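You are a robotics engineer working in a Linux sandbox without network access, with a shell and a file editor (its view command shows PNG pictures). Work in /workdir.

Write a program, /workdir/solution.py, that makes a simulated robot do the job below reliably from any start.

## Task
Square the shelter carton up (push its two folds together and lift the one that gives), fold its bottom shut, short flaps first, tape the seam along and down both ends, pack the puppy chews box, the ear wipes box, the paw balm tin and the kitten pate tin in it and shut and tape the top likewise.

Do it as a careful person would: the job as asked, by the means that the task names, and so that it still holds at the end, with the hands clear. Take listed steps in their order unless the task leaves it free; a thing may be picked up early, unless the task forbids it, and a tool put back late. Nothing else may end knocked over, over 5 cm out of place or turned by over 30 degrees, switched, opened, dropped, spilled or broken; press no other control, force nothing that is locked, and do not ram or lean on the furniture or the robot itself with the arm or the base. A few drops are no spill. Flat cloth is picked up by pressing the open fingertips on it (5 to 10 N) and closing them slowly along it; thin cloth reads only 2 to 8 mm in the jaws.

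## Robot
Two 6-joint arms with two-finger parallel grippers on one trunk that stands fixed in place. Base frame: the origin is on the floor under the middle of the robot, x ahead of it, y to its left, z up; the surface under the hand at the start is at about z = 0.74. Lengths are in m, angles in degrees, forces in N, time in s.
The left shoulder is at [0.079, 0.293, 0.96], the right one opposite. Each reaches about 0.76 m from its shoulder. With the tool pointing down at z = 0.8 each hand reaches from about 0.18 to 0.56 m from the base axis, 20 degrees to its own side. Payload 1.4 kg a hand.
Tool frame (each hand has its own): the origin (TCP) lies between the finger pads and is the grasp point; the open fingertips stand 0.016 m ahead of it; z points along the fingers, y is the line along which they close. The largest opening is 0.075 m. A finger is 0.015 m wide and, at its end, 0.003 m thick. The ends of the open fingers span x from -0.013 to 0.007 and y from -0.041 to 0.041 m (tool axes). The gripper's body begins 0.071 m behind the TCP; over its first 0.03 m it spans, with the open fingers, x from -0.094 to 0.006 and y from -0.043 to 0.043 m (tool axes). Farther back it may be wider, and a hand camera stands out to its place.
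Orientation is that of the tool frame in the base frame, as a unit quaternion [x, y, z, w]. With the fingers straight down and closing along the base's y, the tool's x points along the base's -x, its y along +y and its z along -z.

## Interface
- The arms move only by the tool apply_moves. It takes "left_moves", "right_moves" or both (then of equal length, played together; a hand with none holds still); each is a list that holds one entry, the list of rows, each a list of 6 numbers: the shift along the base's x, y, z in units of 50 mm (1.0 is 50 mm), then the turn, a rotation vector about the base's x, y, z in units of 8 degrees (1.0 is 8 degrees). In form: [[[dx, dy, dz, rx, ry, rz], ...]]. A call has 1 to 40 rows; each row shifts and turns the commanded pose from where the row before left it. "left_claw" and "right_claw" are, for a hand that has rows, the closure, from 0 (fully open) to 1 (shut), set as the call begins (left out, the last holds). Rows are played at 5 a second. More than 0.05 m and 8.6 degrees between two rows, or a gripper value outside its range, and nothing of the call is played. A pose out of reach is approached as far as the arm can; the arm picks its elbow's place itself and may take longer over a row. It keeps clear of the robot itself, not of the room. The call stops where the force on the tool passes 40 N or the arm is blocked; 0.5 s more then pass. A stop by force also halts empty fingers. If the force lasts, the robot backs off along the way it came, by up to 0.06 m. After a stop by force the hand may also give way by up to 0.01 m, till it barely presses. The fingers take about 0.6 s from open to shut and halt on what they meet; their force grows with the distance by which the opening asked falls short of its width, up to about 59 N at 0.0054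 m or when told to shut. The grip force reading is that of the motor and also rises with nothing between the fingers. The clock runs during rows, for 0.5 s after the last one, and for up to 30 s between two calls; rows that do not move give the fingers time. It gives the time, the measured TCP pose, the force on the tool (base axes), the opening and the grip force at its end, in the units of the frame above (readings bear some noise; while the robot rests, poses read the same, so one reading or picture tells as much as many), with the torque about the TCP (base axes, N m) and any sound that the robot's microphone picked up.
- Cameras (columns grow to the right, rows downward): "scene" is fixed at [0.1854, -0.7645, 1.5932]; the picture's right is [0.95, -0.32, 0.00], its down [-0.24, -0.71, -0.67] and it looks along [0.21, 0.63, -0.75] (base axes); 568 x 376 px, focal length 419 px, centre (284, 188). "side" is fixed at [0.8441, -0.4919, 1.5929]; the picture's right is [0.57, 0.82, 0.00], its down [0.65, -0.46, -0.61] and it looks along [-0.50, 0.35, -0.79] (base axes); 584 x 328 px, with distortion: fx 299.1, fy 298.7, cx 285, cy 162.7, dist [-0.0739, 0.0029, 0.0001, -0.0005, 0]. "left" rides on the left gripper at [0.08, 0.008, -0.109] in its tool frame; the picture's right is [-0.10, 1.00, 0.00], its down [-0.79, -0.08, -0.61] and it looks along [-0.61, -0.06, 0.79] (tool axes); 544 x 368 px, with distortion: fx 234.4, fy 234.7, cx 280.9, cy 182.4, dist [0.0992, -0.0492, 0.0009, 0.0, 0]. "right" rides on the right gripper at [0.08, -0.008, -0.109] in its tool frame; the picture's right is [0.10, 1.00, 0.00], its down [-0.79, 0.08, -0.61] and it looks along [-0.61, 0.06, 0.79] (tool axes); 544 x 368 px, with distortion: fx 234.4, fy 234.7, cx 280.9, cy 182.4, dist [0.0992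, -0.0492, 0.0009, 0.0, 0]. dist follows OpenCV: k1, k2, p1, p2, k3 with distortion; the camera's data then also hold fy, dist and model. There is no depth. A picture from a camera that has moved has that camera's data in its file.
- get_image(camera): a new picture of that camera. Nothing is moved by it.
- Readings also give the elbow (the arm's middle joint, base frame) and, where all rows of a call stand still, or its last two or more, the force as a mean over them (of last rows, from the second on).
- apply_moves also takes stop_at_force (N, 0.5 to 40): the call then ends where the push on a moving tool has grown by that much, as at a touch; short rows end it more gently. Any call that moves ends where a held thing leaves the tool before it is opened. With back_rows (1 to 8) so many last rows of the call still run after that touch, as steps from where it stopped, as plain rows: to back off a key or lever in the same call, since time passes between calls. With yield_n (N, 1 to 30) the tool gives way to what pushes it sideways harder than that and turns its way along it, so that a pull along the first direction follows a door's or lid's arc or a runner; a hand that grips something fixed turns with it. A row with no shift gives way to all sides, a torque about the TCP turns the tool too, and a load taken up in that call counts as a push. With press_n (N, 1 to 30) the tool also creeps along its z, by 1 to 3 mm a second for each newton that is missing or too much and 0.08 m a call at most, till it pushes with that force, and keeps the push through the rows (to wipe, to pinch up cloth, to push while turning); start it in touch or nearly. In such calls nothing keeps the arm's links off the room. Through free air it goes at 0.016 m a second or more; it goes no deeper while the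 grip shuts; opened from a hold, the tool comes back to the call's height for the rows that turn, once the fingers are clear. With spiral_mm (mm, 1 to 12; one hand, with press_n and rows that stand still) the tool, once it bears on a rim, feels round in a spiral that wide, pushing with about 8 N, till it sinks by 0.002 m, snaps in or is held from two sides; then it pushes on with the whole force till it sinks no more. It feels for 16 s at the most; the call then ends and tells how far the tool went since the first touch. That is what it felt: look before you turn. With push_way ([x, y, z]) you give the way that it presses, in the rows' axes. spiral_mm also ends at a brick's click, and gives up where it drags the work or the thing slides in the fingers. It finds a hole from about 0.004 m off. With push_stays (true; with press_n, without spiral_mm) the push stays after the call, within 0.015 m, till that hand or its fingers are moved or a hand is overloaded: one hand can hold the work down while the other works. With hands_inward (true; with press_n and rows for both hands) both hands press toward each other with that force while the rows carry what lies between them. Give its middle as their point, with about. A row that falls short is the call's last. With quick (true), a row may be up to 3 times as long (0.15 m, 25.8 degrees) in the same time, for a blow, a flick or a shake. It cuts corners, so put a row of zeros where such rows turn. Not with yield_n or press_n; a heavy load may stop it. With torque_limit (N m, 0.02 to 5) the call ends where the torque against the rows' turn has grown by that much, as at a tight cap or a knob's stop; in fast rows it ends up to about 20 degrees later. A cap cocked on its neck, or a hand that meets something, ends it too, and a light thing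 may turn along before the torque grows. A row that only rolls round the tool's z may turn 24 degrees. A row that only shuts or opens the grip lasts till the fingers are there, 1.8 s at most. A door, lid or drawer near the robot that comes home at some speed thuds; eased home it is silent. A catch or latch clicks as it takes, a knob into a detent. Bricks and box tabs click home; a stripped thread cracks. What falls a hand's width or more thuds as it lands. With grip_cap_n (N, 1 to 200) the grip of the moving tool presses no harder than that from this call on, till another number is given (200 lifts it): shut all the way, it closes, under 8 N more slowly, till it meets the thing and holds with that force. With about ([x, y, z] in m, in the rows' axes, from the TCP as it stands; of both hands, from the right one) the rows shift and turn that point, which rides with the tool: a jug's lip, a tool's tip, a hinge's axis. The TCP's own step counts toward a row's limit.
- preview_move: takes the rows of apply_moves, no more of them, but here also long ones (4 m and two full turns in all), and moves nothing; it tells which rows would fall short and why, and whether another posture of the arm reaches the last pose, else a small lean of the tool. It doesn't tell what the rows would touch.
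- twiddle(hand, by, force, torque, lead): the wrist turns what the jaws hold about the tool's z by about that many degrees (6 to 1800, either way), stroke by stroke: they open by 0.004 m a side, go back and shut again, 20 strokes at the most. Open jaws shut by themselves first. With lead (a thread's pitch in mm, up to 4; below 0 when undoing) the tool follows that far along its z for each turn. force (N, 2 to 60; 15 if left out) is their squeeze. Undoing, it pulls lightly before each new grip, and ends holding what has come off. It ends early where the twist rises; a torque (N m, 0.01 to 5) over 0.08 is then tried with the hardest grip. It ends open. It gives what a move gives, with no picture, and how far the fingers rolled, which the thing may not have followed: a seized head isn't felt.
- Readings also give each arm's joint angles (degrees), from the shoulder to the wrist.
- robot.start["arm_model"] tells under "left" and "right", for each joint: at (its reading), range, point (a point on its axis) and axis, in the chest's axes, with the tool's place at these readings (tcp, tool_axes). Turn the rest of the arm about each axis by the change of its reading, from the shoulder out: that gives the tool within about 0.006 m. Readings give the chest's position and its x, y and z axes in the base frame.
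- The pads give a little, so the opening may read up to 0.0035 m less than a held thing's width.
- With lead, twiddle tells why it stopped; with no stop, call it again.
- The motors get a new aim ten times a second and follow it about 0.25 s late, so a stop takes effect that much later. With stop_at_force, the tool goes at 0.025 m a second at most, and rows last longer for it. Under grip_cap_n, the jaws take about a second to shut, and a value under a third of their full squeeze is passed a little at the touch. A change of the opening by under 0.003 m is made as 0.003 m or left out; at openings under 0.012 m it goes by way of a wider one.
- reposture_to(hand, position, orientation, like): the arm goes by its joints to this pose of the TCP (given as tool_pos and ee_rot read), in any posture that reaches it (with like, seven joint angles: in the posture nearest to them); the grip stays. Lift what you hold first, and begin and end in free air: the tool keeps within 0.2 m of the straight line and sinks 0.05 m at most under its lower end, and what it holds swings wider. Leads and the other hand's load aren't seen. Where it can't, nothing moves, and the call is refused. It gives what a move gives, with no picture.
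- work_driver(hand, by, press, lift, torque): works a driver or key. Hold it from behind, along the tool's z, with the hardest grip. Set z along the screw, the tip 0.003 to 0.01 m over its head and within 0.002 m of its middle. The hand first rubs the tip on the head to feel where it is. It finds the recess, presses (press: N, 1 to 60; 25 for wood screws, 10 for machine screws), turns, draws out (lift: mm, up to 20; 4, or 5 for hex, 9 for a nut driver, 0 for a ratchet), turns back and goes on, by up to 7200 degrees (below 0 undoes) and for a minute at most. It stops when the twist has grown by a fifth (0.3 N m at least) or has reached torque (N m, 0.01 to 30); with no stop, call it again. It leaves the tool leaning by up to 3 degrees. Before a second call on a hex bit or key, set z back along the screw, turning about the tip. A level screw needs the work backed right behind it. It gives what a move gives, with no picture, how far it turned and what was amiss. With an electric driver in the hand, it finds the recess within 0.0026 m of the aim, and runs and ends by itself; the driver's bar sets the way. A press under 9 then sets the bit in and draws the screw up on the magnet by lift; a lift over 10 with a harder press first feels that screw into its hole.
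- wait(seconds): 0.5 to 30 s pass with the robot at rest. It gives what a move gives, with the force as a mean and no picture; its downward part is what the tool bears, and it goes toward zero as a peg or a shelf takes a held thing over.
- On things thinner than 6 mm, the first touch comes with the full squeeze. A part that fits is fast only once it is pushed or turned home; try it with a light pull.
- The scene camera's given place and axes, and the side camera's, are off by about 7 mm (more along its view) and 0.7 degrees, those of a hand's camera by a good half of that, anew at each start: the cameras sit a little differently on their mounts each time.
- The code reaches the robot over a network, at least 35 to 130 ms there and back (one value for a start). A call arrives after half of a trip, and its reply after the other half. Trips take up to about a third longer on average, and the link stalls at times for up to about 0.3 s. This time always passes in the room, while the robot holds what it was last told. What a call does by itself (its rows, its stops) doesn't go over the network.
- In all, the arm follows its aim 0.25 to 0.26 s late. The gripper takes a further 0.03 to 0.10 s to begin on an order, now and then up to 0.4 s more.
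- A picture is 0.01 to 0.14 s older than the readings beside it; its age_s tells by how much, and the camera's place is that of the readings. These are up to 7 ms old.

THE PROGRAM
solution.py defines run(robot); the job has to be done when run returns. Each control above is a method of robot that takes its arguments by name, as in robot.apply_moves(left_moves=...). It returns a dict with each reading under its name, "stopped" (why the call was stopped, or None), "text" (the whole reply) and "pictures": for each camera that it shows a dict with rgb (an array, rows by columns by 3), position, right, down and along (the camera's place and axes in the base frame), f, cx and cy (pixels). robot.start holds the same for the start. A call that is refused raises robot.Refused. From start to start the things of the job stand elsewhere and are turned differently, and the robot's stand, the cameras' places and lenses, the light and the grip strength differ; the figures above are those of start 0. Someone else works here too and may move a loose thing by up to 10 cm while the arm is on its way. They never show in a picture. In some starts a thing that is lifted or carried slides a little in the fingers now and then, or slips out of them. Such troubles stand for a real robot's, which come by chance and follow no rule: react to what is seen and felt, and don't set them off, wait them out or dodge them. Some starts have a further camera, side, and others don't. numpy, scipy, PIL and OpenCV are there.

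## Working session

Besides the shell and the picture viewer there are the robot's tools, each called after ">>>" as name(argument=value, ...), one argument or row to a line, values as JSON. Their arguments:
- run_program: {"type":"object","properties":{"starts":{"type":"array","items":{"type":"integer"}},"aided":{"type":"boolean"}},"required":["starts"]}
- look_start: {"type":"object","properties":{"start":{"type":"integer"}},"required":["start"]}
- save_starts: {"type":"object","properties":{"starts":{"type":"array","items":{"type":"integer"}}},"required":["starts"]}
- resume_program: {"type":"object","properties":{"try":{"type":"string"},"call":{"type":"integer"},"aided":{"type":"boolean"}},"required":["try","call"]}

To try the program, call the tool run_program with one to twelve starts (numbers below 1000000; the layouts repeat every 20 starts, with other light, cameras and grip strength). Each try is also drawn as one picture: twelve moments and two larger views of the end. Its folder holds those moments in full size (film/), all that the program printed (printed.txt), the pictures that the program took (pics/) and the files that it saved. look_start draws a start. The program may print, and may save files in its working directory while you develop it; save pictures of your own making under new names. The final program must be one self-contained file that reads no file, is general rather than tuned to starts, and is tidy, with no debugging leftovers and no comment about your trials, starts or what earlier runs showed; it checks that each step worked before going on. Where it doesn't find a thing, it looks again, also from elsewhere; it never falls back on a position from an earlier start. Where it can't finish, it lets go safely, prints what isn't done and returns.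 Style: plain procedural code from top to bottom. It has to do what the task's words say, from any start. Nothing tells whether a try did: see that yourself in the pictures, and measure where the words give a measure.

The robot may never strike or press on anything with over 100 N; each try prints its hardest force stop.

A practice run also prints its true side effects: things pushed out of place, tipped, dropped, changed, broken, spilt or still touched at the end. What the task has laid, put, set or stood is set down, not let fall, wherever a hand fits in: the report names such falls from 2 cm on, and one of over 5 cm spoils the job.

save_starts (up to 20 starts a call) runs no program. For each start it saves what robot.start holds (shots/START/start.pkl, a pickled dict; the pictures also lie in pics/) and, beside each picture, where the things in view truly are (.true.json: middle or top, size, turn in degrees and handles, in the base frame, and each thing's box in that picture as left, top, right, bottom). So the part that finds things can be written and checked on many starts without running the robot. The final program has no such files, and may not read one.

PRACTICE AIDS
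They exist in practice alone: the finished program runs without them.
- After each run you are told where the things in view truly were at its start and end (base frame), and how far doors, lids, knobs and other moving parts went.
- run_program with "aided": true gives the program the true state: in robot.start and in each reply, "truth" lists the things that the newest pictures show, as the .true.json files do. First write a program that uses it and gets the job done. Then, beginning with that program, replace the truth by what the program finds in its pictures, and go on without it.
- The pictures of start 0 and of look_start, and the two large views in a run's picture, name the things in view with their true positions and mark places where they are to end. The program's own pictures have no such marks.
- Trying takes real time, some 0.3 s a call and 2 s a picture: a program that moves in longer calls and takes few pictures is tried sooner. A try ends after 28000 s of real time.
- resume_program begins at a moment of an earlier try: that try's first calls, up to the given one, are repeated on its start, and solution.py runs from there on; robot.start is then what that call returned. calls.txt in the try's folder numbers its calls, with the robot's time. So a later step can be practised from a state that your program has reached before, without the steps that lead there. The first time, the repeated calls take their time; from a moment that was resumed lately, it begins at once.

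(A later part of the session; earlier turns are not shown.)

```bash
cd /workdir; cat src/a_base.py src/b_move.py
```

```text
"""Sets the shelter carton up, tapes its bottom, packs the four goods and tapes its top.

Lengths are in metres, angles in degrees. The arms are calibrated against their cameras first; from
then on all poses are true poses in the base frame, and only move() and tool() deal with the readings.
"""
import contextlib
import functools
import itertools
import math

import cv2
import numpy as np
from scipy.spatial.transform import Rotation

X, Y, Z = np.eye(3)
SIDE = {'left': 1.0, 'right': -1.0}
OTHER = {'left': 'right', 'right': 'left'}
TABLE = 0.74
STATE = {}


class Failed(Exception):
    """A step could not be done."""


class NoPosture(Failed):
    """The arms cannot do a step where the things now are."""


class Slipped(Failed):
    """A thing has slipped out of the fingers."""


class Displaced(Failed):
    """The carton is no longer where it was seen."""


# ---------------------------------------------------------------- geometry

def vec(*values):
    return np.array(values, float)


def unit(v):
    return v / np.linalg.norm(v, axis=-1, keepdims=True)


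def sin(angle):
    return math.sin(math.radians(angle))


def cos(angle):
    return math.cos(math.radians(angle))


def tan(angle):
    return math.tan(math.radians(angle))


def atan(y, x):
    return math.degrees(math.atan2(y, x))


def wrap(angle, period=360):
    return (angle + period / 2) % period - period / 2


def turn(rotation):
    """The matrix of a rotation vector."""
    return cv2.Rodrigues(np.radians(rotation))[0]


def turn_between(start, end):
    return np.degrees(Rotation.from_matrix(end @ start.T).as_rotvec())


def frame(z, x):
    """Axes whose z is the given one and whose x lies nearest to the given one."""
    z = unit(z)
    x = unit(x - z * (x @ z))
    return np.column_stack([x, np.cross(z, x), z])


def nudged(p, R, change):
    """A pose shifted and turned in its own axes."""
    return p + R @ change[:3], R @ turn(change[3:])


def block(half, middle=0 * Z):
    return middle + half * np.array(list(itertools.product((-1, 1), repeat=3)))


def drum(radius, heights, middle=0 * Z):
    return middle + np.array([(radius * cos(a), radius * sin(a), z) for a in range(0, 360, 15) for z in heights])


def solve(misfit, x, spread, rounds, trust=1.0):
    """Robust least squares for unknowns that are expected within spread of zero."""
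    for _ in range(rounds):
        r = misfit(x)
        J = np.stack([(misfit(x + 1e-3 * d) - r) / 1e-3 for d in np.diag(spread)], 1)
        weight = trust / (1 + r * r)
        x = x - spread * np.linalg.solve((J.T * weight) @ J + np.eye(len(x)), J.T @ (weight * r) + x / spread)
    return x


# ---------------------------------------------------------------- arm model

Q_LOW = vec(-148, -88, 25, -88, 2, -118)
Q_HIGH = vec(173, 118, 175, 88, 178, 118)
UPPER, FORE, FORE_UP, WRIST, HAND, CRANK, FINGER = 0.264, 0.245, 0.06, 0.0739, 0.1664, 0.044, 0.016
SAG = vec(0, 0, 0, 0.45, 0.45, 0.45)
GIVE = vec(0.174, 0.174, 0.143, 4.18, 4.24, 5.21) + SAG


def chain(hand, q):
    """The tool's place and axes at these joint angles, with a point on each joint's axis and that axis."""
    s = SIDE[hand]
    root = vec(0.06, 0.3 * s, 0.96)
    R1 = turn(-s * q[0] * Z)
    R2 = R1 @ turn(q[1] * Y)
    R3 = R2 @ turn(q[2] * Y)
    R4 = R3 @ turn(q[3] * Y)
    R = R4 @ turn(-s * (q[4] - 90) * X) @ turn(-s * q[5] * Z)
    shoulder = root + 0.02 * R1[:, 0]
    elbow = shoulder + UPPER * R2[:, 2]
    wrist = elbow + R3 @ [-FORE_UP, 0, FORE]
    knuckle = wrist + WRIST * R4[:, 2]
    points = np.array([root, shoulder, elbow, wrist, knuckle, knuckle])
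    axes = np.array([-s * Z, R1[:, 1], R1[:, 1], R1[:, 1], -s * R4[:, 0], -s * R[:, 2]])
    return knuckle + R @ [CRANK, 0, HAND], R, points, axes


def joints_for(hand, p, R):
    """The joint angles of a tool pose; beyond the arm's length the elbow comes out below its limit."""
    s = SIDE[hand]
    w = p - R @ [CRANK, 0, HAND] - [0.06, 0.3 * s, 0.96]
    swing = atan(w[1], w[0])
    R = turn(-swing * Z) @ R
    pitch = (atan(R[0, 2], R[2, 2]) + 30) % 360 - 30
    R = turn(-pitch * Y) @ R
    side = atan(-R[1, 2], R[2, 2])
    R = turn(-side * X) @ R
    out, up = math.hypot(w[0], w[1]) - 0.02 - WRIST * sin(pitch), w[2] - WRIST * cos(pitch)
    fore = math.hypot(FORE, FORE_UP)
    stretch = (out * out + up * up - UPPER ** 2 - fore ** 2) / (2 * UPPER * fore)
    bend = math.degrees(math.acos(max(-1.0, min(1.0, stretch))))
    lift = atan(out, up) - atan(fore * sin(bend), UPPER + fore * cos(bend))
    elbow = bend + atan(FORE_UP, FORE)
    return vec(-s * swing, lift, elbow, pitch - lift - elbow, 90 - s * side, -s * atan(R[1, 0], R[0, 0]))


def joint_torques(links, forces):
    """The torques that forces, each given with its point, put on the joints."""
    return sum((links[3] * np.cross(point - links[2], force)).sum(1) for force, point in forces)


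def droop(hand, q):
    """How far the wrist's joints sag under the gripper's weight, unseen by the readings."""
    links = chain(hand, q)
    motor = links[2][4] + 0.05 * SIDE[hand] * links[3][4]
    body = links[0] + links[1] @ [-0.04, 0, -0.1]
    return SAG * joint_torques(links, [(-4.6 * Z, motor), (-3.9 * Z, links[2][4]), (-6.9 * Z, body)]) * [1, 1, 1, 1, 1, 0]


def read_pose(hand, reading):
    return np.array(reading[hand + '_tool_pos']), Rotation.from_quat(reading[hand + '_ee_rot']).as_matrix()


def motor_angles(hand, p, R):
    """The joint readings at which the tool truly has this pose."""
    arm = STATE['arms'][hand]
    q = joints_for(hand, p - arm['shift'], R)
    return q - arm['offsets'] - droop(hand, q)


def true_pose(hand, q):
    """The true pose of the tool at these joint readings."""
    arm = STATE['arms'][hand]
    q = q + arm['offsets']
    p, R = chain(hand, q + droop(hand, q))[:2]
    return p + arm['shift'], R


def tool(hand):
    """Where the tool is now; the load that keeps the joints off their aim also bends them unseen."""
    q, aim = (joints_for(hand, *pose) for pose in (read_pose(hand, STATE['reading']), STATE['aim'][hand]))
    return true_pose(hand, q + (q - aim) * SAG / (GIVE - SAG))


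def fingertip(hand):
    p, R = tool(hand)
    return p + FINGER * R[:, 2]


def opening(hand):
    return STATE['reading'][hand + '_gripper_width']


def margin(q):
    """Degrees left to the nearest joint limit."""
    return min((q - Q_LOW).min(), (Q_HIGH - q).min())


def loaded(hand, p, R, forces):
    """The pose to aim at so that the soft arm stands at p, R while it exerts forces, each at its point."""
    shift = STATE['arms'][hand]['shift']
    q = joints_for(hand, p - shift, R)
    if q[2] < Q_LOW[2]:
        return p, R
    p, R = chain(hand, q + GIVE * joint_torques(chain(hand, q), forces))[:2]
    return p + shift, R


def touch(hand, point, R, force=0 * Z):
    """The pose to aim at so that the fingertips press at point with this force."""
    return loaded(hand, point - FINGER * R[:, 2], R, [(force, point)])


# ---------------------------------------------------------------- free space

def balls_along(a, b, radius_a, radius_b, count):
    return np.linspace([*a, radius_a], [*b, radius_b], count)


@functools.lru_cache(None)
def hand_balls(width):
    """Balls (x, y, z, radius) that cover the gripper and its camera, in the tool's frame."""
    parts = [balls_along((-0.044, 0, -0.12), (-0.044, 0, -0.166), 0.031, 0.031, 3),
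             balls_along((0, 0, -0.125), (0.06, 0, -0.12), 0.008, 0.008, 4), [(0.085, 0, -0.118, 0.02)]]
    for s in (-1, 1):
        end, root = s * (width / 2 + 0.002), s * min(width / 2 + 0.02, 0.05)
        parts += [balls_along((0.001, end, 0.004), (-0.003, root, -0.066), 0.005, 0.009, 6),
                  balls_along((-0.014, end, 0.004), (-0.08, root, -0.066), 0.005, 0.009, 7),
                  balls_along((-0.009, s * 0.028, -0.086), (-0.079, s * 0.028, -0.086), 0.018, 0.018, 4)]
    return np.vstack(parts)


def placed(balls, p, R):
    return np.column_stack([balls[:, :3] @ R.T + p, balls[:, 3]])


def arm_balls(hand, p, R, width):
    """Balls that cover the whole arm at this tool pose."""
    _, _, (_, shoulder, elbow, wrist, knuckle, _), axes = chain(hand, joints_for(hand, p, R))
    fore = wrist - elbow
    bend = elbow + 0.095 * fore + 0.222 * np.cross(fore, axes[2])
    motor = 0.068 * SIDE[hand] * axes[4]
    return np.vstack([placed(hand_balls(round(width, 2)), p, R),
                      balls_along(shoulder, elbow, 0.04, 0.045, 6)[1:], balls_along(bend, wrist, 0.042, 0.038, 7),
                      balls_along(knuckle + motor / 2, knuckle + motor, 0.036, 0.036, 2)])


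def boxes(*items):
    """Boxes, each given by its middle, its axes as rows and its half sizes, gathered into three arrays."""
    return [np.array(part, float) for part in zip(*items)]


def box_gaps(balls, shape):
    """The gap between the balls and each of the boxes."""
    d = np.abs(np.einsum('bkj,nbj->nbk', shape[1], balls[:, None, :3] - shape[0])) - shape[2]
    return (np.linalg.norm(np.maximum(d, 0), axis=2) + np.minimum(d.max(2), 0) - balls[:, None, 3]).min(0)


def ball_gap(a, b):
    return (np.linalg.norm(a[:, None, :3] - b[:, :3], axis=2) - a[:, None, 3] - b[:, 3]).min()


TRUNK = [((0.045, 0, 0.868), np.eye(3), (0.115, 0.45, 0.025)), ((-0.045, 0, 1.3), np.eye(3), (0.04, 0.04, 0.42))]


# ---------------------------------------------------------------- moving

REST = vec(-55, 0, 85, 70, 90, 0)
EMPTY = np.zeros((0, 4))


def play(rows, options):
    """Makes one call to the robot; tells whether all rows were played in full."""
    reading = STATE['reading'] = STATE['robot'].apply_moves(**options, **{f'{hand}_moves': [rows[hand]] for hand in rows})
    return not reading['stopped'] and not any('out of reach' in key for key in reading)


def holds(hand, width):
    return opening(hand) > width - 0.007 and STATE['reading'][hand + '_grip_force'] > 3


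def move(ways, step=0.03, swing=7.0, pause=0, claw=None, **options):
    """Leads the hands through their lists of poses, in step with each other; tells whether they got through."""
    aims = {hand: [STATE['aim'][hand]] for hand in ways}
    for hand, way in ways.items():
        for pose in way:
            q = motor_angles(hand, *pose)
            if margin(q) < -15:
                raise NoPosture(f'the {hand} hand cannot reach its next pose')
            aims[hand].append(chain(hand, np.clip(q, Q_LOW + 0.5, Q_HIGH - 0.5))[:2])
    legs = {hand: [np.r_[b[0] - a[0], turn_between(a[1], b[1])] for a, b in zip(way, way[1:])]
            for hand, way in aims.items()}
    rows = {hand: [] for hand in ways}
    for together in zip(*legs.values()):
        count = 1 + int(max(max(np.linalg.norm(leg[:3]) / step, np.linalg.norm(leg[3:]) / swing) for leg in together))
        for hand, leg in zip(legs, together):
            rows[hand] += [(leg / count / [0.05, 0.05, 0.05, 8, 8, 8]).tolist()] * count
    for hand in ways:
        rows[hand] += [[0.0] * 6] * pause
        if claw is not None:
            options[hand + '_claw'] = claw
    through = all(play({hand: rows[hand][first:first + 40] for hand in ways}, options)
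                  for first in range(0, max(map(len, rows.values())), 40))
    STATE['aim'].update({hand: aims[hand][-1] if through else read_pose(hand, STATE['reading']) for hand in ways})
    load = STATE['load']
    if load and not holds(load['hand'], load['width']):
        raise Slipped(f"the {load['name']} slips out of the fingers")
    return through


def claw_for(width):
    return 1 - min(width / 0.075, 1.0)


def grip(hand, claw, pause=3, **options):
    move({hand: []}, pause=pause, claw=claw, **options)


def take_up(hand, name, width, balls):
    """Notes that a hand has gripped a thing, which these balls cover."""
    p, R = tool(hand)
    STATE['held'][hand] = placed(balls, -R.T @ p, R.T)
    STATE['load'] = dict(hand=hand, name=name, width=width, origin=(p, R))
    del STATE['things'][name]


def release(spare):
    """Opens the fingers by this much on what they hold."""
    load, STATE['load'] = STATE['load'], None
    STATE['held'][load['hand']] = EMPTY
    grip(load['hand'], claw_for(load['width'] + spare))


def body(hand, p, R):
    """Balls that cover the arm and what it holds."""
    return np.vstack([arm_balls(hand, p, R, opening(hand)), placed(STATE['held'][hand], p, R)])


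def route(hand, goal):
    """A free way by the joints from the hand's present aim to a pose."""
    start, end = joints_for(hand, *STATE['aim'][hand]), motor_angles(hand, *goal)
    other, shape = body(OTHER[hand], *tool(OTHER[hand])), boxes(*obstacles())

    def gaps(q):
        balls = body(hand, *true_pose(hand, q))
        return np.r_[box_gaps(balls, shape), ball_gap(balls, other)]

    def line(corners, pace):
        return np.vstack([np.linspace(a, b, int(np.abs(b - a).max() / pace) + 2)[1:] for a, b in zip(corners, corners[1:])])

    ends = np.minimum(gaps(start), gaps(end))
    dice = np.random.default_rng(0)
    for attempt in range(1500):
        need = np.minimum(ends - 0.004, 0.035 if attempt < 500 else 0.015)
        shares = np.sort(dice.random((min(attempt, 1 + attempt // 300 % 2), 6)), 0)
        corners = start + (end - start) * shares + dice.normal(0, 6 + attempt % 300 / 12, shares.shape)
        corners = [start, *np.clip(corners, Q_LOW + 8, Q_HIGH - 8), end]
        if all((gaps(q) >= need).all() for q in itertools.chain(corners[1:-1], line(corners, 4))):
            return [true_pose(hand, q) for q in line(corners, 11)]
    raise Failed(f'the {hand} hand finds no free way')


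def travel(hand, goal, claw=None):
    """Takes a hand through free air to a pose."""
    for _ in range(2):
        if move({hand: route(hand, goal)}, step=0.045, swing=8.4, claw=claw):
            return
        p, R = tool(hand)
        move({hand: [(p + 0.02 * (X + Z), R)]})
    raise Failed(f'the {hand} hand was stopped on its way')


def rest(hand):
    if np.abs(joints_for(hand, *STATE['aim'][hand]) - REST).max() > 1:
        travel(hand, true_pose(hand, REST))


def aimed_arm(hand, pose, width=0.0):
    """Balls that cover the arm where the robot itself reckons it to be when it is aimed at a pose."""
    return arm_balls(hand, *chain(hand, motor_angles(hand, *pose))[:2], width)


def freedom(hand, pose, width=0.0):
    """How freely the arm can be aimed at a pose: by its joint limits, and by the distance that it keeps from its trunk."""
    score = margin(motor_angles(hand, *pose)) / 8
    return score if score < 0 else min(score, (box_gaps(aimed_arm(hand, pose, width), boxes(*TRUNK)).min() - 0.014) / 0.012)


def ease(hand, poses, width=0.0, things=()):
    """How well a hand can take all these poses: 1 or more with room to spare, below 0 not at all."""
    others, worst = boxes(*TRUNK, *STATE['room'], *things), np.inf
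    for p, R in poses:
        worst = min(worst, freedom(hand, (p, R), width))
        if worst < 0:
            break
        balls = arm_balls(hand, p, R, width)
        worst = min(worst, box_gaps(balls[np.linalg.norm(balls[:, :3] - p, axis=1) > 0.05], others).min() / 0.008)
    return worst


def choose(options, score, what):
    """The first of the options that scores 1, else the best that is possible at all."""
    best, best_score = None, 0.1
    for option in options:
        value = score(option)
        if value >= 1:
            return option
        if value > best_score:
            best, best_score = option, value
    if best is None:
        raise NoPosture(f'no posture to {what}')
    return best
```

```bash
cd /workdir; cat src/c_see.py src/e_things.py src/f_look.py
```

```text
# ---------------------------------------------------------------- pictures

CELL = 0.005
GRID = np.stack(np.meshgrid(np.arange(0.0, 0.8, CELL), np.arange(-0.8, 0.6, CELL), indexing='ij'), -1)


def prepared(name, raw):
    """A picture with its colour channels, its camera's true pose and the arms' places at that moment."""
    pic = dict(raw, name=name)
    logs = np.log(cv2.GaussianBlur(raw['rgb'].astype(np.float32), (0, 0), 0.6) + 3)
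    warm, pic['light'] = logs[..., 0] - logs[..., 2], logs.mean(2)
    counts, edges = np.histogram(warm[pic['light'] > 4.2], np.arange(-0.2, 0.34, 0.01))
    pic['warm'] = warm - np.float32(edges[np.convolve(counts, np.ones(5), 'same').argmax()] + 0.005)
    pic['green'] = logs[..., 1] - (logs[..., 0] + logs[..., 2]) / 2
    pic['told'] = np.array(raw['position']), np.column_stack([raw['right'], raw['down'], raw['along']])
    pic['joints'] = {hand: joints_for(hand, *read_pose(hand, STATE['reading'])) for hand in SIDE}
    pic['widths'] = {hand: opening(hand) for hand in SIDE}
    pic['held'] = dict(STATE['held'])
    return located(pic)


def located(pic):
    """The picture with the camera and the arms where the present calibration puts them."""
    name, (place, axes) = pic['name'], pic['told']
    tools = {hand: true_pose(hand, pic['joints'][hand]) for hand in SIDE}
    if name in SIDE:
        p, R = chain(name, pic['joints'][name])[:2]
        place, axes = tools[name][0] + tools[name][1] @ R.T @ (place - p), tools[name][1] @ R.T @ axes
    balls = [part for hand in SIDE
             for part in (arm_balls(hand, *tools[hand], pic['widths'][hand]), placed(pic['held'][hand], *tools[hand]))]
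    return dict(pic, eye=nudged(place, axes, STATE['mounts'][name]), balls=np.vstack(balls))


def photograph(*names):
    return [prepared(name, STATE['robot'].get_image(camera=name)['pictures'][name]) for name in names]


def fixed_cameras():
    return [name for name in STATE['mounts'] if name not in SIDE]


def project(pic, points):
    """The pixels at which points show."""
    d = (points - pic['eye'][0]) @ pic['eye'][1]
    depth = np.maximum(d[..., 2], 1e-3)
    x, y = d[..., 0] / depth, d[..., 1] / depth
    k1, k2, p1, p2, k3 = pic.get('dist', np.zeros(5))
    r2 = np.minimum(x * x + y * y, 2.4)
    gain = 1 + k1 * r2 + k2 * r2 ** 2 + k3 * r2 ** 3 + 2 * (p1 * np.clip(y, -2, 2) + p2 * np.clip(x, -2, 2))
    return np.stack([pic['cx'] + pic['f'] * (x * gain + p2 * r2), pic['cy'] + pic.get('fy', pic['f']) * (y * gain + p1 * r2)], -1)


def rays(pic, pixels):
    """The directions of the lines of sight through pixels."""
    lens = np.array([[pic['f'], 0, pic['cx']], [0, pic.get('fy', pic['f']), pic['cy']], [0, 0, 1]])
    flat = cv2.undistortPointsIter(np.asarray(pixels, float).reshape(-1, 1, 2), lens,
                                   np.asarray(pic.get('dist', np.zeros(5)), float), None, None, (3, 30, 1e-7))[:, 0]
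    return unit(np.column_stack([flat, np.ones(len(flat))])) @ pic['eye'][1].T


def in_view(pic, points):
    pixels = project(pic, points)
    within = (pixels >= 2).all(-1) & (pixels < np.array(pic['rgb'].shape[1::-1]) - 3).all(-1)
    return within & ((points - pic['eye'][0]) @ pic['eye'][1][:, 2] > 0.04)


def box_hits(origin, directions, shape):
    """How far along each ray the nearest of the boxes is met; infinite where none is."""
    o = np.einsum('bkj,bj->bk', shape[1], origin - shape[0])
    d = np.einsum('bkj,nj->nbk', shape[1], directions) + 1e-12
    low, high = (-shape[2] - o) / d, (shape[2] - o) / d
    near, far = np.minimum(low, high).max(2), np.maximum(low, high).min(2)
    return np.where((near < far) & (near > 0), near, np.inf).min(1)


def robot_before(pic, directions, lengths):
    """Which lines of sight meet the robot within these lengths."""
    offsets, radii = pic['balls'][:, :3] - pic['eye'][0], pic['balls'][:, 3]
    apart = np.linalg.norm(offsets, axis=1) > radii + 0.03
    offsets, radii = offsets[apart], radii[apart] + 0.006
    along = directions @ offsets.T
    meets = ((offsets ** 2).sum(1) - along ** 2 < radii ** 2) & (along > 0) & (along < lengths[:, None])
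    return meets.any(1) | (box_hits(pic['eye'][0], directions, boxes(*TRUNK)) < lengths)


def visible(pic, points):
    """Which points lie in the picture and are not hidden by the robot."""
    seen = in_view(pic, points)
    sight = points[seen] - pic['eye'][0]
    seen[seen] = ~robot_before(pic, unit(sight), np.linalg.norm(sight, axis=1))
    return seen


def sample(image, pixels):
    pixels = np.asarray(pixels, np.float32).reshape(len(pixels), -1, 2)
    return cv2.remap(image, pixels[..., 0], pixels[..., 1], cv2.INTER_LINEAR, borderMode=cv2.BORDER_REPLICATE)


def colour_mask(pic, colour, pale=False):
    """Where a picture shows a colour; with pale, also where a tin's gloss has washed it out."""
    warm, green = pic['warm'], pic['green']
    if colour == 'card':
        return (np.abs(warm - 0.53) < 0.1) & (green > 0.02) & (green < 0.14)
    if colour == 'table':
        return (np.abs(warm) < 0.13) & (green > 0.025) & (green < 0.14) & (pic['light'] > 3.9)
    if colour == 'any':
        return (np.abs(warm) > 0.25) | (np.abs(green - 0.05) > 0.15)
    if colour == 'red':
        return (warm > 0.6) & (green < -0.22 * warm)
    if colour == 'amber':
        return (warm > 0.8) & (green > 0.12 * warm)
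    if colour == 'orange':
        return (warm > (0.3 if pale else 0.68)) & (green > -0.12 * warm) & (green < 0.12 * warm - 0.025 * pale)
    if colour == 'purple':
        return (green < -0.18) & (warm < 0.3 * green) & (warm > 1.6 * green)
    if colour == 'green':
        return (green > 0.24) & (warm < 0.3 * green) & (warm > -0.8 * green)
    return (warm < (-0.25 if pale else -0.4)) & (np.abs(green) < -0.2 * warm)


def top_view(pics, height, *colours):
    """Maps of a level plane: for each colour the share of the pictures that show it there, then how many see the place."""
    points = np.column_stack([GRID.reshape(-1, 2), np.full(GRID[..., 0].size, TABLE + height)])
    seen, votes = np.zeros(len(points), np.float32), np.zeros((len(colours), len(points)), np.float32)
    for pic in pics:
        shown = visible(pic, points)
        seen += shown
        columns, rows = project(pic, points[shown]).round().astype(int).T
        for vote, colour in zip(votes, colours):
            vote[shown] += colour_mask(pic, colour)[rows, columns]
    return [plan.reshape(GRID.shape[:2]) for plan in (*(votes / np.maximum(seen, 1)), seen)]


def disc(radius):
    return cv2.getStructuringElement(cv2.MORPH_ELLIPSE, (2 * round(radius / CELL) + 1,) * 2)


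def viewing(eye, target, up):
    """The tool pose at which the hand's camera stands at eye and sees target clear of the fingers."""
    R = frame(target - eye, up) @ turn(20 * Y)
    return eye - R @ [0.08, 0, -0.109], R


# ---------------------------------------------------------------- carton model

HALF_LENGTH, HALF_WIDTH, HALF_HEIGHT, FLAP, CARD = 0.11, 0.075, 0.0505, 0.076, 0.0035
FRONT, BACK, LEFT, RIGHT = range(4)


def panels(carton):
    """The walls and flaps as boxes. The carton's x runs along the seam, y to its top, z to its back wall."""
    shear = carton['shear']
    slant, outward = vec(cos(shear), 0, sin(shear)), vec(sin(shear), 0, -cos(shear))
    walls = [(-HALF_WIDTH * slant, X, -Z, HALF_LENGTH, HALF_HEIGHT, 0.0013),
             (HALF_WIDTH * slant, X, Z, HALF_LENGTH, HALF_HEIGHT, 0.0013),
             (-HALF_LENGTH * X, slant, -outward, HALF_WIDTH, HALF_HEIGHT - CARD, 0.004),
             (HALF_LENGTH * X, slant, outward, HALF_WIDTH, HALF_HEIGHT - CARD, 0.004)]
    parts = []
    for (middle, run, out, length, height, inset), bottom, top in zip(walls, carton['bottom'], carton['top']):
        parts.append((middle + CARD / 2 * out, (run, Y, out), (length + 0.001, height, CARD / 2)))
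        for up, fold in ((-Y, bottom), (Y, top)):
            along, face = cos(fold) * up - sin(fold) * out, cos(fold) * out + sin(fold) * up
            parts.append((middle + height * up + FLAP / 2 * along + CARD / 2 * face, (run, along, face),
                          (length - inset, FLAP / 2, CARD / 2)))
    middles, axes, halves = boxes(*parts)
    return [middles @ carton['axes'].T + carton['middle'], axes @ carton['axes'].T, halves]


def rim_marks():
    """Marks on the rims of the panels: the panel, the place in its half sizes and the axis that the rim runs along."""
    marks = []
    for panel, side, face in itertools.product(range(12), (-1, 1), (-1, 1)):
        marks += [(panel, s, side, face, 0) for s in np.linspace(-0.9, 0.9, 24 if panel < 6 else 16)]
        marks += [(panel, side, s, face, 1) for s in np.linspace(-0.9, 0.9, 9)]
    return np.array(marks)


MARKS = rim_marks()


def mark_points(shape, marks):
    panel = marks[:, 0].astype(int)
    return shape[0][panel] + np.einsum('nk,nkj->nj', marks[:, 1:4] * shape[2][panel], shape[1][panel])


def outline(pic, shape):
    """The marks that lie on the carton's outline in this picture, with their pixels and outward normals."""
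    marks = MARKS[visible(pic, mark_points(shape, MARKS))]
    points, panel = mark_points(shape, marks), marks[:, 0].astype(int)
    pixels = project(pic, points)
    if not len(marks):
        return marks, pixels, pixels
    run = project(pic, points + 0.001 * shape[1][panel, marks[:, 4].astype(int)]) - pixels
    normals = unit(run[:, ::-1] * [1, -1] + 1e-9)
    normals *= np.sign(((pixels - project(pic, 0.99 * points + 0.01 * shape[0][panel])) * normals).sum(1))[:, None]
    free = np.ones(len(marks), bool)
    for beyond in (0.2, 2.0, 4.0):
        free &= np.isinf(box_hits(pic['eye'][0], rays(pic, pixels + beyond * normals), shape))
    return marks[free], pixels[free], normals[free]


def match_outline(pic, shape, reach):
    """Like outline, but with the pixels, within reach, at which the card's colour really ends."""
    marks, pixels, normals = outline(pic, shape)
    if not len(marks):
        return marks, pixels, normals
    steps = np.arange(-reach - 3, reach + 3.1, 0.5)
    warm = sample(pic['warm'], pixels[:, None] + steps[:, None] * normals[:, None]) - 0.53
    inner, here, after, outer = warm[:, :-12], warm[:, 6:-6], warm[:, 7:-5], warm[:, 12:]
    level = (inner + outer) / 2
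    crosses = (here >= level) & (after < level) & (np.abs(inner) < 0.15) & (outer < -0.3)
    places = steps[6:-6] + 0.5 * (here - level) / np.maximum(here - after, 1e-6)
    nearest = np.where(crosses, np.abs(places), np.inf).argmin(1)
    found = crosses.any(1)
    return marks[found], (pixels + places[np.arange(len(marks)), nearest, None] * normals)[found], normals[found]


def outline_misfit(pic, shape, match):
    marks, pixels, normals = match
    return ((project(pic, mark_points(shape, marks)) - pixels) * normals).sum(1)


def shifted(carton, change):
    """The carton shifted on the table and turned about its middle."""
    return dict(carton, middle=carton['middle'] + [change[0], change[1], 0], axes=turn(change[2] * Z) @ carton['axes'])


# ---------------------------------------------------------------- the goods and the tape gun

GOODS = {'puppy chews box': ('purple', vec(0.0275, 0.0425, 0.017)), 'ear wipes box': ('green', vec(0.0225, 0.035, 0.013)),
         'paw balm tin': ('orange', vec(0.026, 0.026, 0.015)), 'kitten pate tin': ('blue', vec(0.028, 0.028, 0.017))}
# The far left of the table holds other people's things.
CLUTTER = ((0.5, 0.785, TABLE), np.eye(3), (0.5, 0.5, 0.085))
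GUN = 'tape gun'
# The gun's x runs from its handle to its roller, y to the side of the roll and z along the roll's axle.
GUN_HEIGHT, HANDLE_WIDTH, ROLLER_RADIUS = 0.029, 0.022, 0.012
HANDLE, ROLL, ROLLER = vec(-0.052, -0.0173, 0.001), vec(0.033, 0.0085, 0), vec(0.1415, -0.044, 0)
GUN_BALLS = np.vstack([balls_along((-0.14, -0.0173, 0), (-0.02, -0.0173, 0), 0.017, 0.017, 6),
                       [(*(ROLL + [0.032 * cos(a), 0.032 * sin(a), z]), 0.023) for a in range(0, 360, 45) for z in (-0.007, 0.007)],
                       balls_along((0.09, -0.03, 0), (0.13, -0.035, 0), 0.022, 0.022, 2)])


def coloured_parts(name):
    """The convex parts by which a thing is recognised: their colours and corners."""
    if name == GUN:
        grip_middle = vec(-0.088, -0.0173, 0)
        handle = np.vstack([block(vec(0.064, 0.011, 0.012), grip_middle), block(vec(0.064, 0.007, 0.016), grip_middle)])
        return [('red', drum(0.038, [0.025], ROLL)), ('red', handle)]
    colour, half = GOODS[name]
    return [(colour, drum(half[0], (-half[2], half[2])) if name.endswith('tin') else block(half))]


def match_part(pic, colour, corners, p, R, reach):
    """Points on a part's outline, the pixels near them where its colour ends, the outward normals, and how many were tried."""
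    pixels = project(pic, corners @ R.T + p)
    ring = cv2.convexHull(pixels.astype(np.float32), returnPoints=False)[:, 0]
    points, normals = [], []
    for a, b in zip(ring, np.roll(ring, -1)):
        count = 1 + int(np.linalg.norm(corners[b] - corners[a]) / 0.004)
        points += [corners[a] + (corners[b] - corners[a]) * (k + 0.5) / count for k in range(count)]
        normals += [unit((pixels[b] - pixels[a])[::-1] * [1, -1] + 1e-9)] * count
    seen = visible(pic, np.array(points) @ R.T + p)
    points, normals = np.array(points)[seen], np.array(normals)[seen]
    if not seen.any():
        return points, normals, normals, 0
    pixels, steps = project(pic, points @ R.T + p), np.arange(-reach, reach + 0.1, 0.5)
    coloured = sample(colour_mask(pic, colour, pale=True).astype(np.float32), pixels[:, None] + steps[:, None] * normals[:, None]) > 0.5
    ends = np.where(coloured, steps + 0.25, -np.inf).max(1)
    found = np.abs(ends) < reach
    return points[found], pixels[found] + ends[found, None] * normals[found], normals[found], len(points)


def fit_parts(pics, name, p, R, spread):
    """Fits a thing's pose to its outline in the pictures; also tells how many of the outline's points agree, and what share."""
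    def misfit(x):
        place, axes = nudged(p, R, x)
        return np.concatenate([((project(pic, points @ axes.T + place) - pixels) * normals).sum(1)
                               for pic, (points, pixels, normals, _) in matches]) * 4 / reach

    x = np.zeros(6)
    for reach in (16, 12, 8, 6, 4):
        matches = [(pic, match_part(pic, *part, *nudged(p, R, x), reach)) for pic in pics for part in coloured_parts(name)]
        x = solve(misfit, x, spread, 3, trust=0.5)
    agree = np.sum(np.abs(misfit(x)) < 2)
    return nudged(p, R, x), agree, agree / (1 + sum(match[3] for _, match in matches))


def on_work_strip(points, border=0.0):
    depth = (points[..., :2] - STATE['edge'][:2]) @ STATE['inward'][:2]
    return (depth > border) & (depth < 0.36 - border)


def spot(pics, name, near, within, least=0.3):
    """Looks for a thing that lies on the table near a point and notes its pose; tells what share of its outline was seen."""
    colours, parts = zip(*coloured_parts(name))
    height = GUN_HEIGHT if name == GUN else GOODS[name][1][2]
    evidence = top_view(pics, 1.6 * height, colours[0])[0]
    if name != GUN:
        evidence = cv2.morphologyEx(evidence, cv2.MORPH_CLOSE, disc(0.02))
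    evidence *= on_work_strip(GRID, -0.06) & (np.linalg.norm(GRID - near[:2], axis=2) < within)
    spread, fits = vec(0.02, 0.02, 1e-5, 1e-3, 1e-3, 0.01 if name.endswith('tin') else 20), []
    for _ in range(3):
        if evidence.sum() > 20:
            place, axes = best_place(evidence, parts, range(0, 1 if name.endswith('tin') else 360, 6), 0.01)
            evidence *= np.linalg.norm(GRID - place[:2], axis=2) > 0.055
            fits += [fit_parts(pics, name, place + height * Z, turn(yaw * Z) @ axes, spread)
                     for yaw in range(0, 180 if name.endswith('box') else 1, 45)]
    fits = [(share, pose) for pose, agree, share in fits if agree > 20 and share > least]
    if not fits:
        return 0.0
    share, STATE['things'][name] = max(fits, key=lambda fit: fit[0] + 0.1 * (np.linalg.norm(fit[1][0] - near) < 0.02))
    return share


def find_bystanders(pics):
    """Notes boxes round the tall things that stand left of the carton and are not among the goods."""
    coloured = top_view(pics, 0.06, 'any')[0]
    tall = (cv2.morphologyEx(coloured, cv2.MORPH_CLOSE, disc(0.01)) > 0.9) & on_work_strip(GRID)
    tall &= GRID[..., 1] > STATE['carton']['middle'][1] + 0.3
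    for place, _ in STATE['things'].values():
        tall &= np.linalg.norm(GRID - place[:2], axis=2) > 0.055
    count, labels = cv2.connectedComponents(cv2.morphologyEx(tall.astype(np.uint8), cv2.MORPH_OPEN, disc(0.01)))
    STATE['room'] += [(vec(*(blob.max(0) + blob.min(0)) / 2, TABLE), np.eye(3), (*np.ptp(blob, axis=0) / 2 + 0.003, 0.085))
                      for blob in (GRID[labels == label] for label in range(1, count))]


def thing_boxes(name, p, R):
    if name == GUN:
        return [(p + R @ [-0.085, -0.0173, 0], R.T, (0.07, 0.012, 0.017)), (p + R @ ROLL, R.T, (0.05, 0.05, GUN_HEIGHT)),
                (p + R @ [0.12, -0.03, 0], R.T, (0.035, 0.028, GUN_HEIGHT))]
    return [(p, R.T, GOODS[name][1])]


def things_about(*left_out):
    """Boxes round the things on the table."""
    return [box for name, pose in STATE['things'].items() if name not in left_out for box in thing_boxes(name, *pose)]


def carton_boxes(carton=None):
    return list(zip(*panels(carton or STATE['carton'])))


def obstacles():
    """What a travelling hand keeps clear of."""
    return [*TRUNK, *STATE['room'], CLUTTER, *things_about(), *carton_boxes()]


# ---------------------------------------------------------------- looking

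def look_from(hand, target, eyes, claw=None, up=None):
    """Takes a picture of target from the first of these places that the hand's camera can get to.

    The gripper hides the picture's lower part; up is the side that should stay in view."""
    present = joints_for(hand, *STATE['aim'][hand])
    other, shape = body(OTHER[hand], *tool(OTHER[hand])), boxes(*obstacles())

    def score(pose):
        balls = np.vstack([body(hand, *pose), arm_balls(hand, *pose, 0.075)])
        return min(margin(motor_angles(hand, *pose)) / 10, min(box_gaps(balls, shape).min(), ball_gap(balls, other)) / 0.04)

    def rolls(eye):
        sight = unit(target - eye)
        poses = [viewing(eye, target, turn(roll * sight) @ frame(sight, vec(-1, 0.1, 0))[:, 0]) for roll in range(0, 360, 15)]
        return sorted(poses, key=lambda pose: np.abs(joints_for(hand, *pose) - present).max() if up is None else -pose[1][:, 0] @ up)

    travel(hand, choose((pose for eye in eyes for pose in rolls(eye)), score, 'look'), claw)
    STATE['last look'] = photograph(hand)
    return STATE['last look']


def around(target, bearing, rise, distance):
    """Places round a target, those nearest to the wanted bearing, angle of rise and distance first."""
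    changes = sorted(itertools.product(range(-4, 5), (0, 1, -1, 2), (0, 1, -1, 2)), key=lambda change: np.abs(change).sum())
    return [target + (distance + 0.04 * c) * turn((bearing + 25 * a) * Z) @ [cos(rise + 10 * b), 0, sin(rise + 10 * b)]
            for a, b, c in changes]


def bearing_to(hand, point):
    return atan(0.3 * SIDE[hand] - point[1], 0.06 - point[0])


def survey():
    """Calibrates the arms and finds the table, the carton, the tape gun and the goods."""
    pics = [prepared(name, raw) for name, raw in STATE['robot'].start['pictures'].items()]
    STATE['carton'] = find_flat_carton(pics)
    find_table(pics, STATE['carton']['middle'])
    rest('right')
    for _ in range(2):
        pics = []
        for hand in SIDE:
            for pose in survey_poses(hand, STATE['carton']['middle'], 8):
                travel(hand, pose, claw=1)
                pics += photograph(hand)
            rest(hand)
        pics += photograph(*fixed_cameras())
        if calibrate(pics) > 0.55:
            break
    else:
        raise Failed('the flat carton is not found')
    pics, middle = [located(pic) for pic in pics], STATE['carton']['middle']
    find_table(pics, middle)
    pics = [pic for pic in pics if pic['name'] not in SIDE]
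    leftward = np.cross(Z, STATE['inward'])
    if not spot(pics, GUN, middle - 0.3 * leftward, 0.4):
        STATE['things'][GUN] = middle - 0.3 * leftward, np.eye(3)
    for across, up in ((0.45, -leftward), (0.45, leftward), (0.25, leftward)):
        target = middle + across * leftward
        pics += look_from('left', target, around(target, bearing_to('left', target), 70, 0.36), claw=0, up=up)
    for name in GOODS:
        if spot(pics, name, middle + 0.2 * leftward, 0.38) < 0.5:
            search(name)
    find_bystanders(pics)


def search(name):
    """Looks for a thing all along the table."""
    leftward = np.cross(Z, STATE['inward'])
    middle = STATE['edge'] + 0.18 * STATE['inward']
    pics = []
    for hand, across in (('right', -0.25), ('right', 0.0), ('left', 0.2), ('left', 0.4)):
        rest(OTHER[hand])
        target = middle + across * leftward
        pics += look_from(hand, target, around(target, bearing_to(hand, target), 80, 0.4))
    if not spot(pics + photograph(*fixed_cameras()), name, middle + 0.1 * leftward, 0.55):
        raise Failed(f'the {name} is not found')


def look_at(name):
    """Takes a fresh look at a thing on the table and at the goods round it, if need be from elsewhere too."""
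    for aside in (0, 70, -70):
        target = STATE['things'][name][0]
        hand = 'left' if target[1] > 0.05 else 'right'
        if target[1] > -0.4:
            rest(OTHER[hand])
        eyes = around(target, bearing_to(hand, target) + aside, 75 - abs(aside) / 4, 0.32 if name == GUN else 0.27)
        pics = look_from(hand, target, eyes, claw=0)
        for other, (place, _) in STATE['things'].items():
            if other not in (name, GUN) and visible(pics[0], drum(0.03, [0], place)).all():
                spot(pics, other, place, 0.14, least=0.7)
        share = spot(pics, name, target, 0.32 if name == GUN else 0.16)
        if share > 0.6 and np.linalg.norm(STATE['things'][name][0] - target) < 0.05:
            return
    search(name)


def seam_axes(carton):
    """The level directions along the carton to its right end, and across it away from the robot."""
    return carton['axes'][:, 0], np.cross(Z, carton['axes'][:, 0])


def heading(carton):
    across = seam_axes(carton)[1]
    return atan(across[1], across[0])


def upper_end(carton):
    return 'top' if carton['axes'][2, 1] > 0.5 else 'bottom'


def grounded(carton, lift=0.0):
    """The carton with its lowest point this far above the table."""
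    middles, axes, halves = panels(carton)
    lowest = (middles[:, 2] - (np.abs(axes[:, :, 2]) * halves).sum(1)).min()
    return dict(carton, middle=carton['middle'] + (TABLE + lift - lowest) * Z)


def fit_carton(pics, guess):
    """Fits the carton's place, its shear and its upper flaps to its outline; also tells what share of the outline agrees."""
    end = upper_end(guess)
    spread = np.r_[0.03, 0.03, 10, 0.3 if guess['shear'] < 5 else 6, [2 + 13 * abs(guess['axes'][2, 1])] * 4]

    def changed(x):
        return grounded(shifted(guess, x) | {'shear': guess['shear'] + x[3], end: guess[end] + x[4:]})

    def misfit(x):
        shape = panels(changed(x))
        return np.concatenate([outline_misfit(pic, shape, match) for pic, match in zip(pics, matches)]) * 4 / reach

    x = np.zeros(8)
    for reach in (28, 18, 12, 8, 5, 4):
        matches = [match_outline(pic, panels(changed(x)), reach) for pic in pics]
        x = solve(misfit, x, spread, 2, trust=0.2)
    carton = changed(x)
    return carton, (4 + np.sum(np.abs(misfit(x)) < 2)) / (8 + sum(len(outline(pic, panels(carton))[0]) for pic in pics))


def card_covered(pics, carton):
    """By how much card outweighs all else in those parts of the pictures that this carton would cover."""
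    total = 0
    for pic in pics:
        rows, columns = np.indices(pic['warm'].shape)[:, ::5, ::5].reshape(2, -1)
        sights = rays(pic, np.column_stack([columns, rows]))
        lengths = box_hits(pic['eye'][0], sights, panels(carton))
        covered = np.isfinite(lengths)
        covered[covered] = ~robot_before(pic, sights[covered], lengths[covered])
        total += np.sign(pic['warm'][rows, columns][covered] - 0.35).sum()
    return total


def relocated(pics, guess):
    """The guess put where the pictures show most card."""
    middles, axes, halves = panels(guess)
    corners = np.vstack([block(half) @ part + middle - guess['middle'] for middle, part, half in zip(middles, axes, halves)])
    card, seen = top_view(pics, guess['middle'][2] - TABLE, 'card')
    place, swing = best_place((card ** 2 - 0.3) * (seen > 0) * on_work_strip(GRID, -0.05), [corners], range(-60, 61, 5), 0.02)
    return grounded(dict(guess, middle=place, axes=swing @ guess['axes']))


def look_at_carton(*guesses):
    """Looks at the carton from both ends and notes it as the best fit of these guesses has it."""
    guesses, pics = guesses or [STATE['carton']], []
    STATE['carton'], middle, slew = guesses[0], guesses[0]['middle'], max(0, heading(guesses[0]))
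    for attempt in range(2):
        for hand in sorted(SIDE, key=lambda hand: SIDE[hand] * (tool(hand)[0] - middle)[1]):
            pics += look_from(hand, middle, around(middle, SIDE[hand] * (110 + 35 * attempt) + slew, 48 + 12 * attempt, 0.37))
        pics += photograph('scene')
        fits = [fit_carton(pics, guess) for guess in guesses]
        if max(share for _, share in fits) < 0.6:
            fits += [fit_carton(pics, relocated(pics, guess)) for guess in guesses]
        fits = [carton for carton, share in fits if share > 0.55 - 0.1 * attempt]
        if fits:
            STATE['carton'], STATE['last look'] = max(fits, key=lambda carton: card_covered(pics, carton)), pics
            return STATE['carton']
    raise Failed('the carton is not recognised')


def check_carton(tolerance=0.01):
    """Makes sure by the fixed camera that the carton still stands where it is noted."""
    noted = STATE['carton']
    seen, share = fit_carton(photograph('scene'), noted)
    if share < 0.45 or max(np.linalg.norm(seen['middle'] - noted['middle']), 0.14 * abs(sin(heading(seen) - heading(noted)))) > tolerance:
        raise Displaced('the carton does not stay where it is seen')
```

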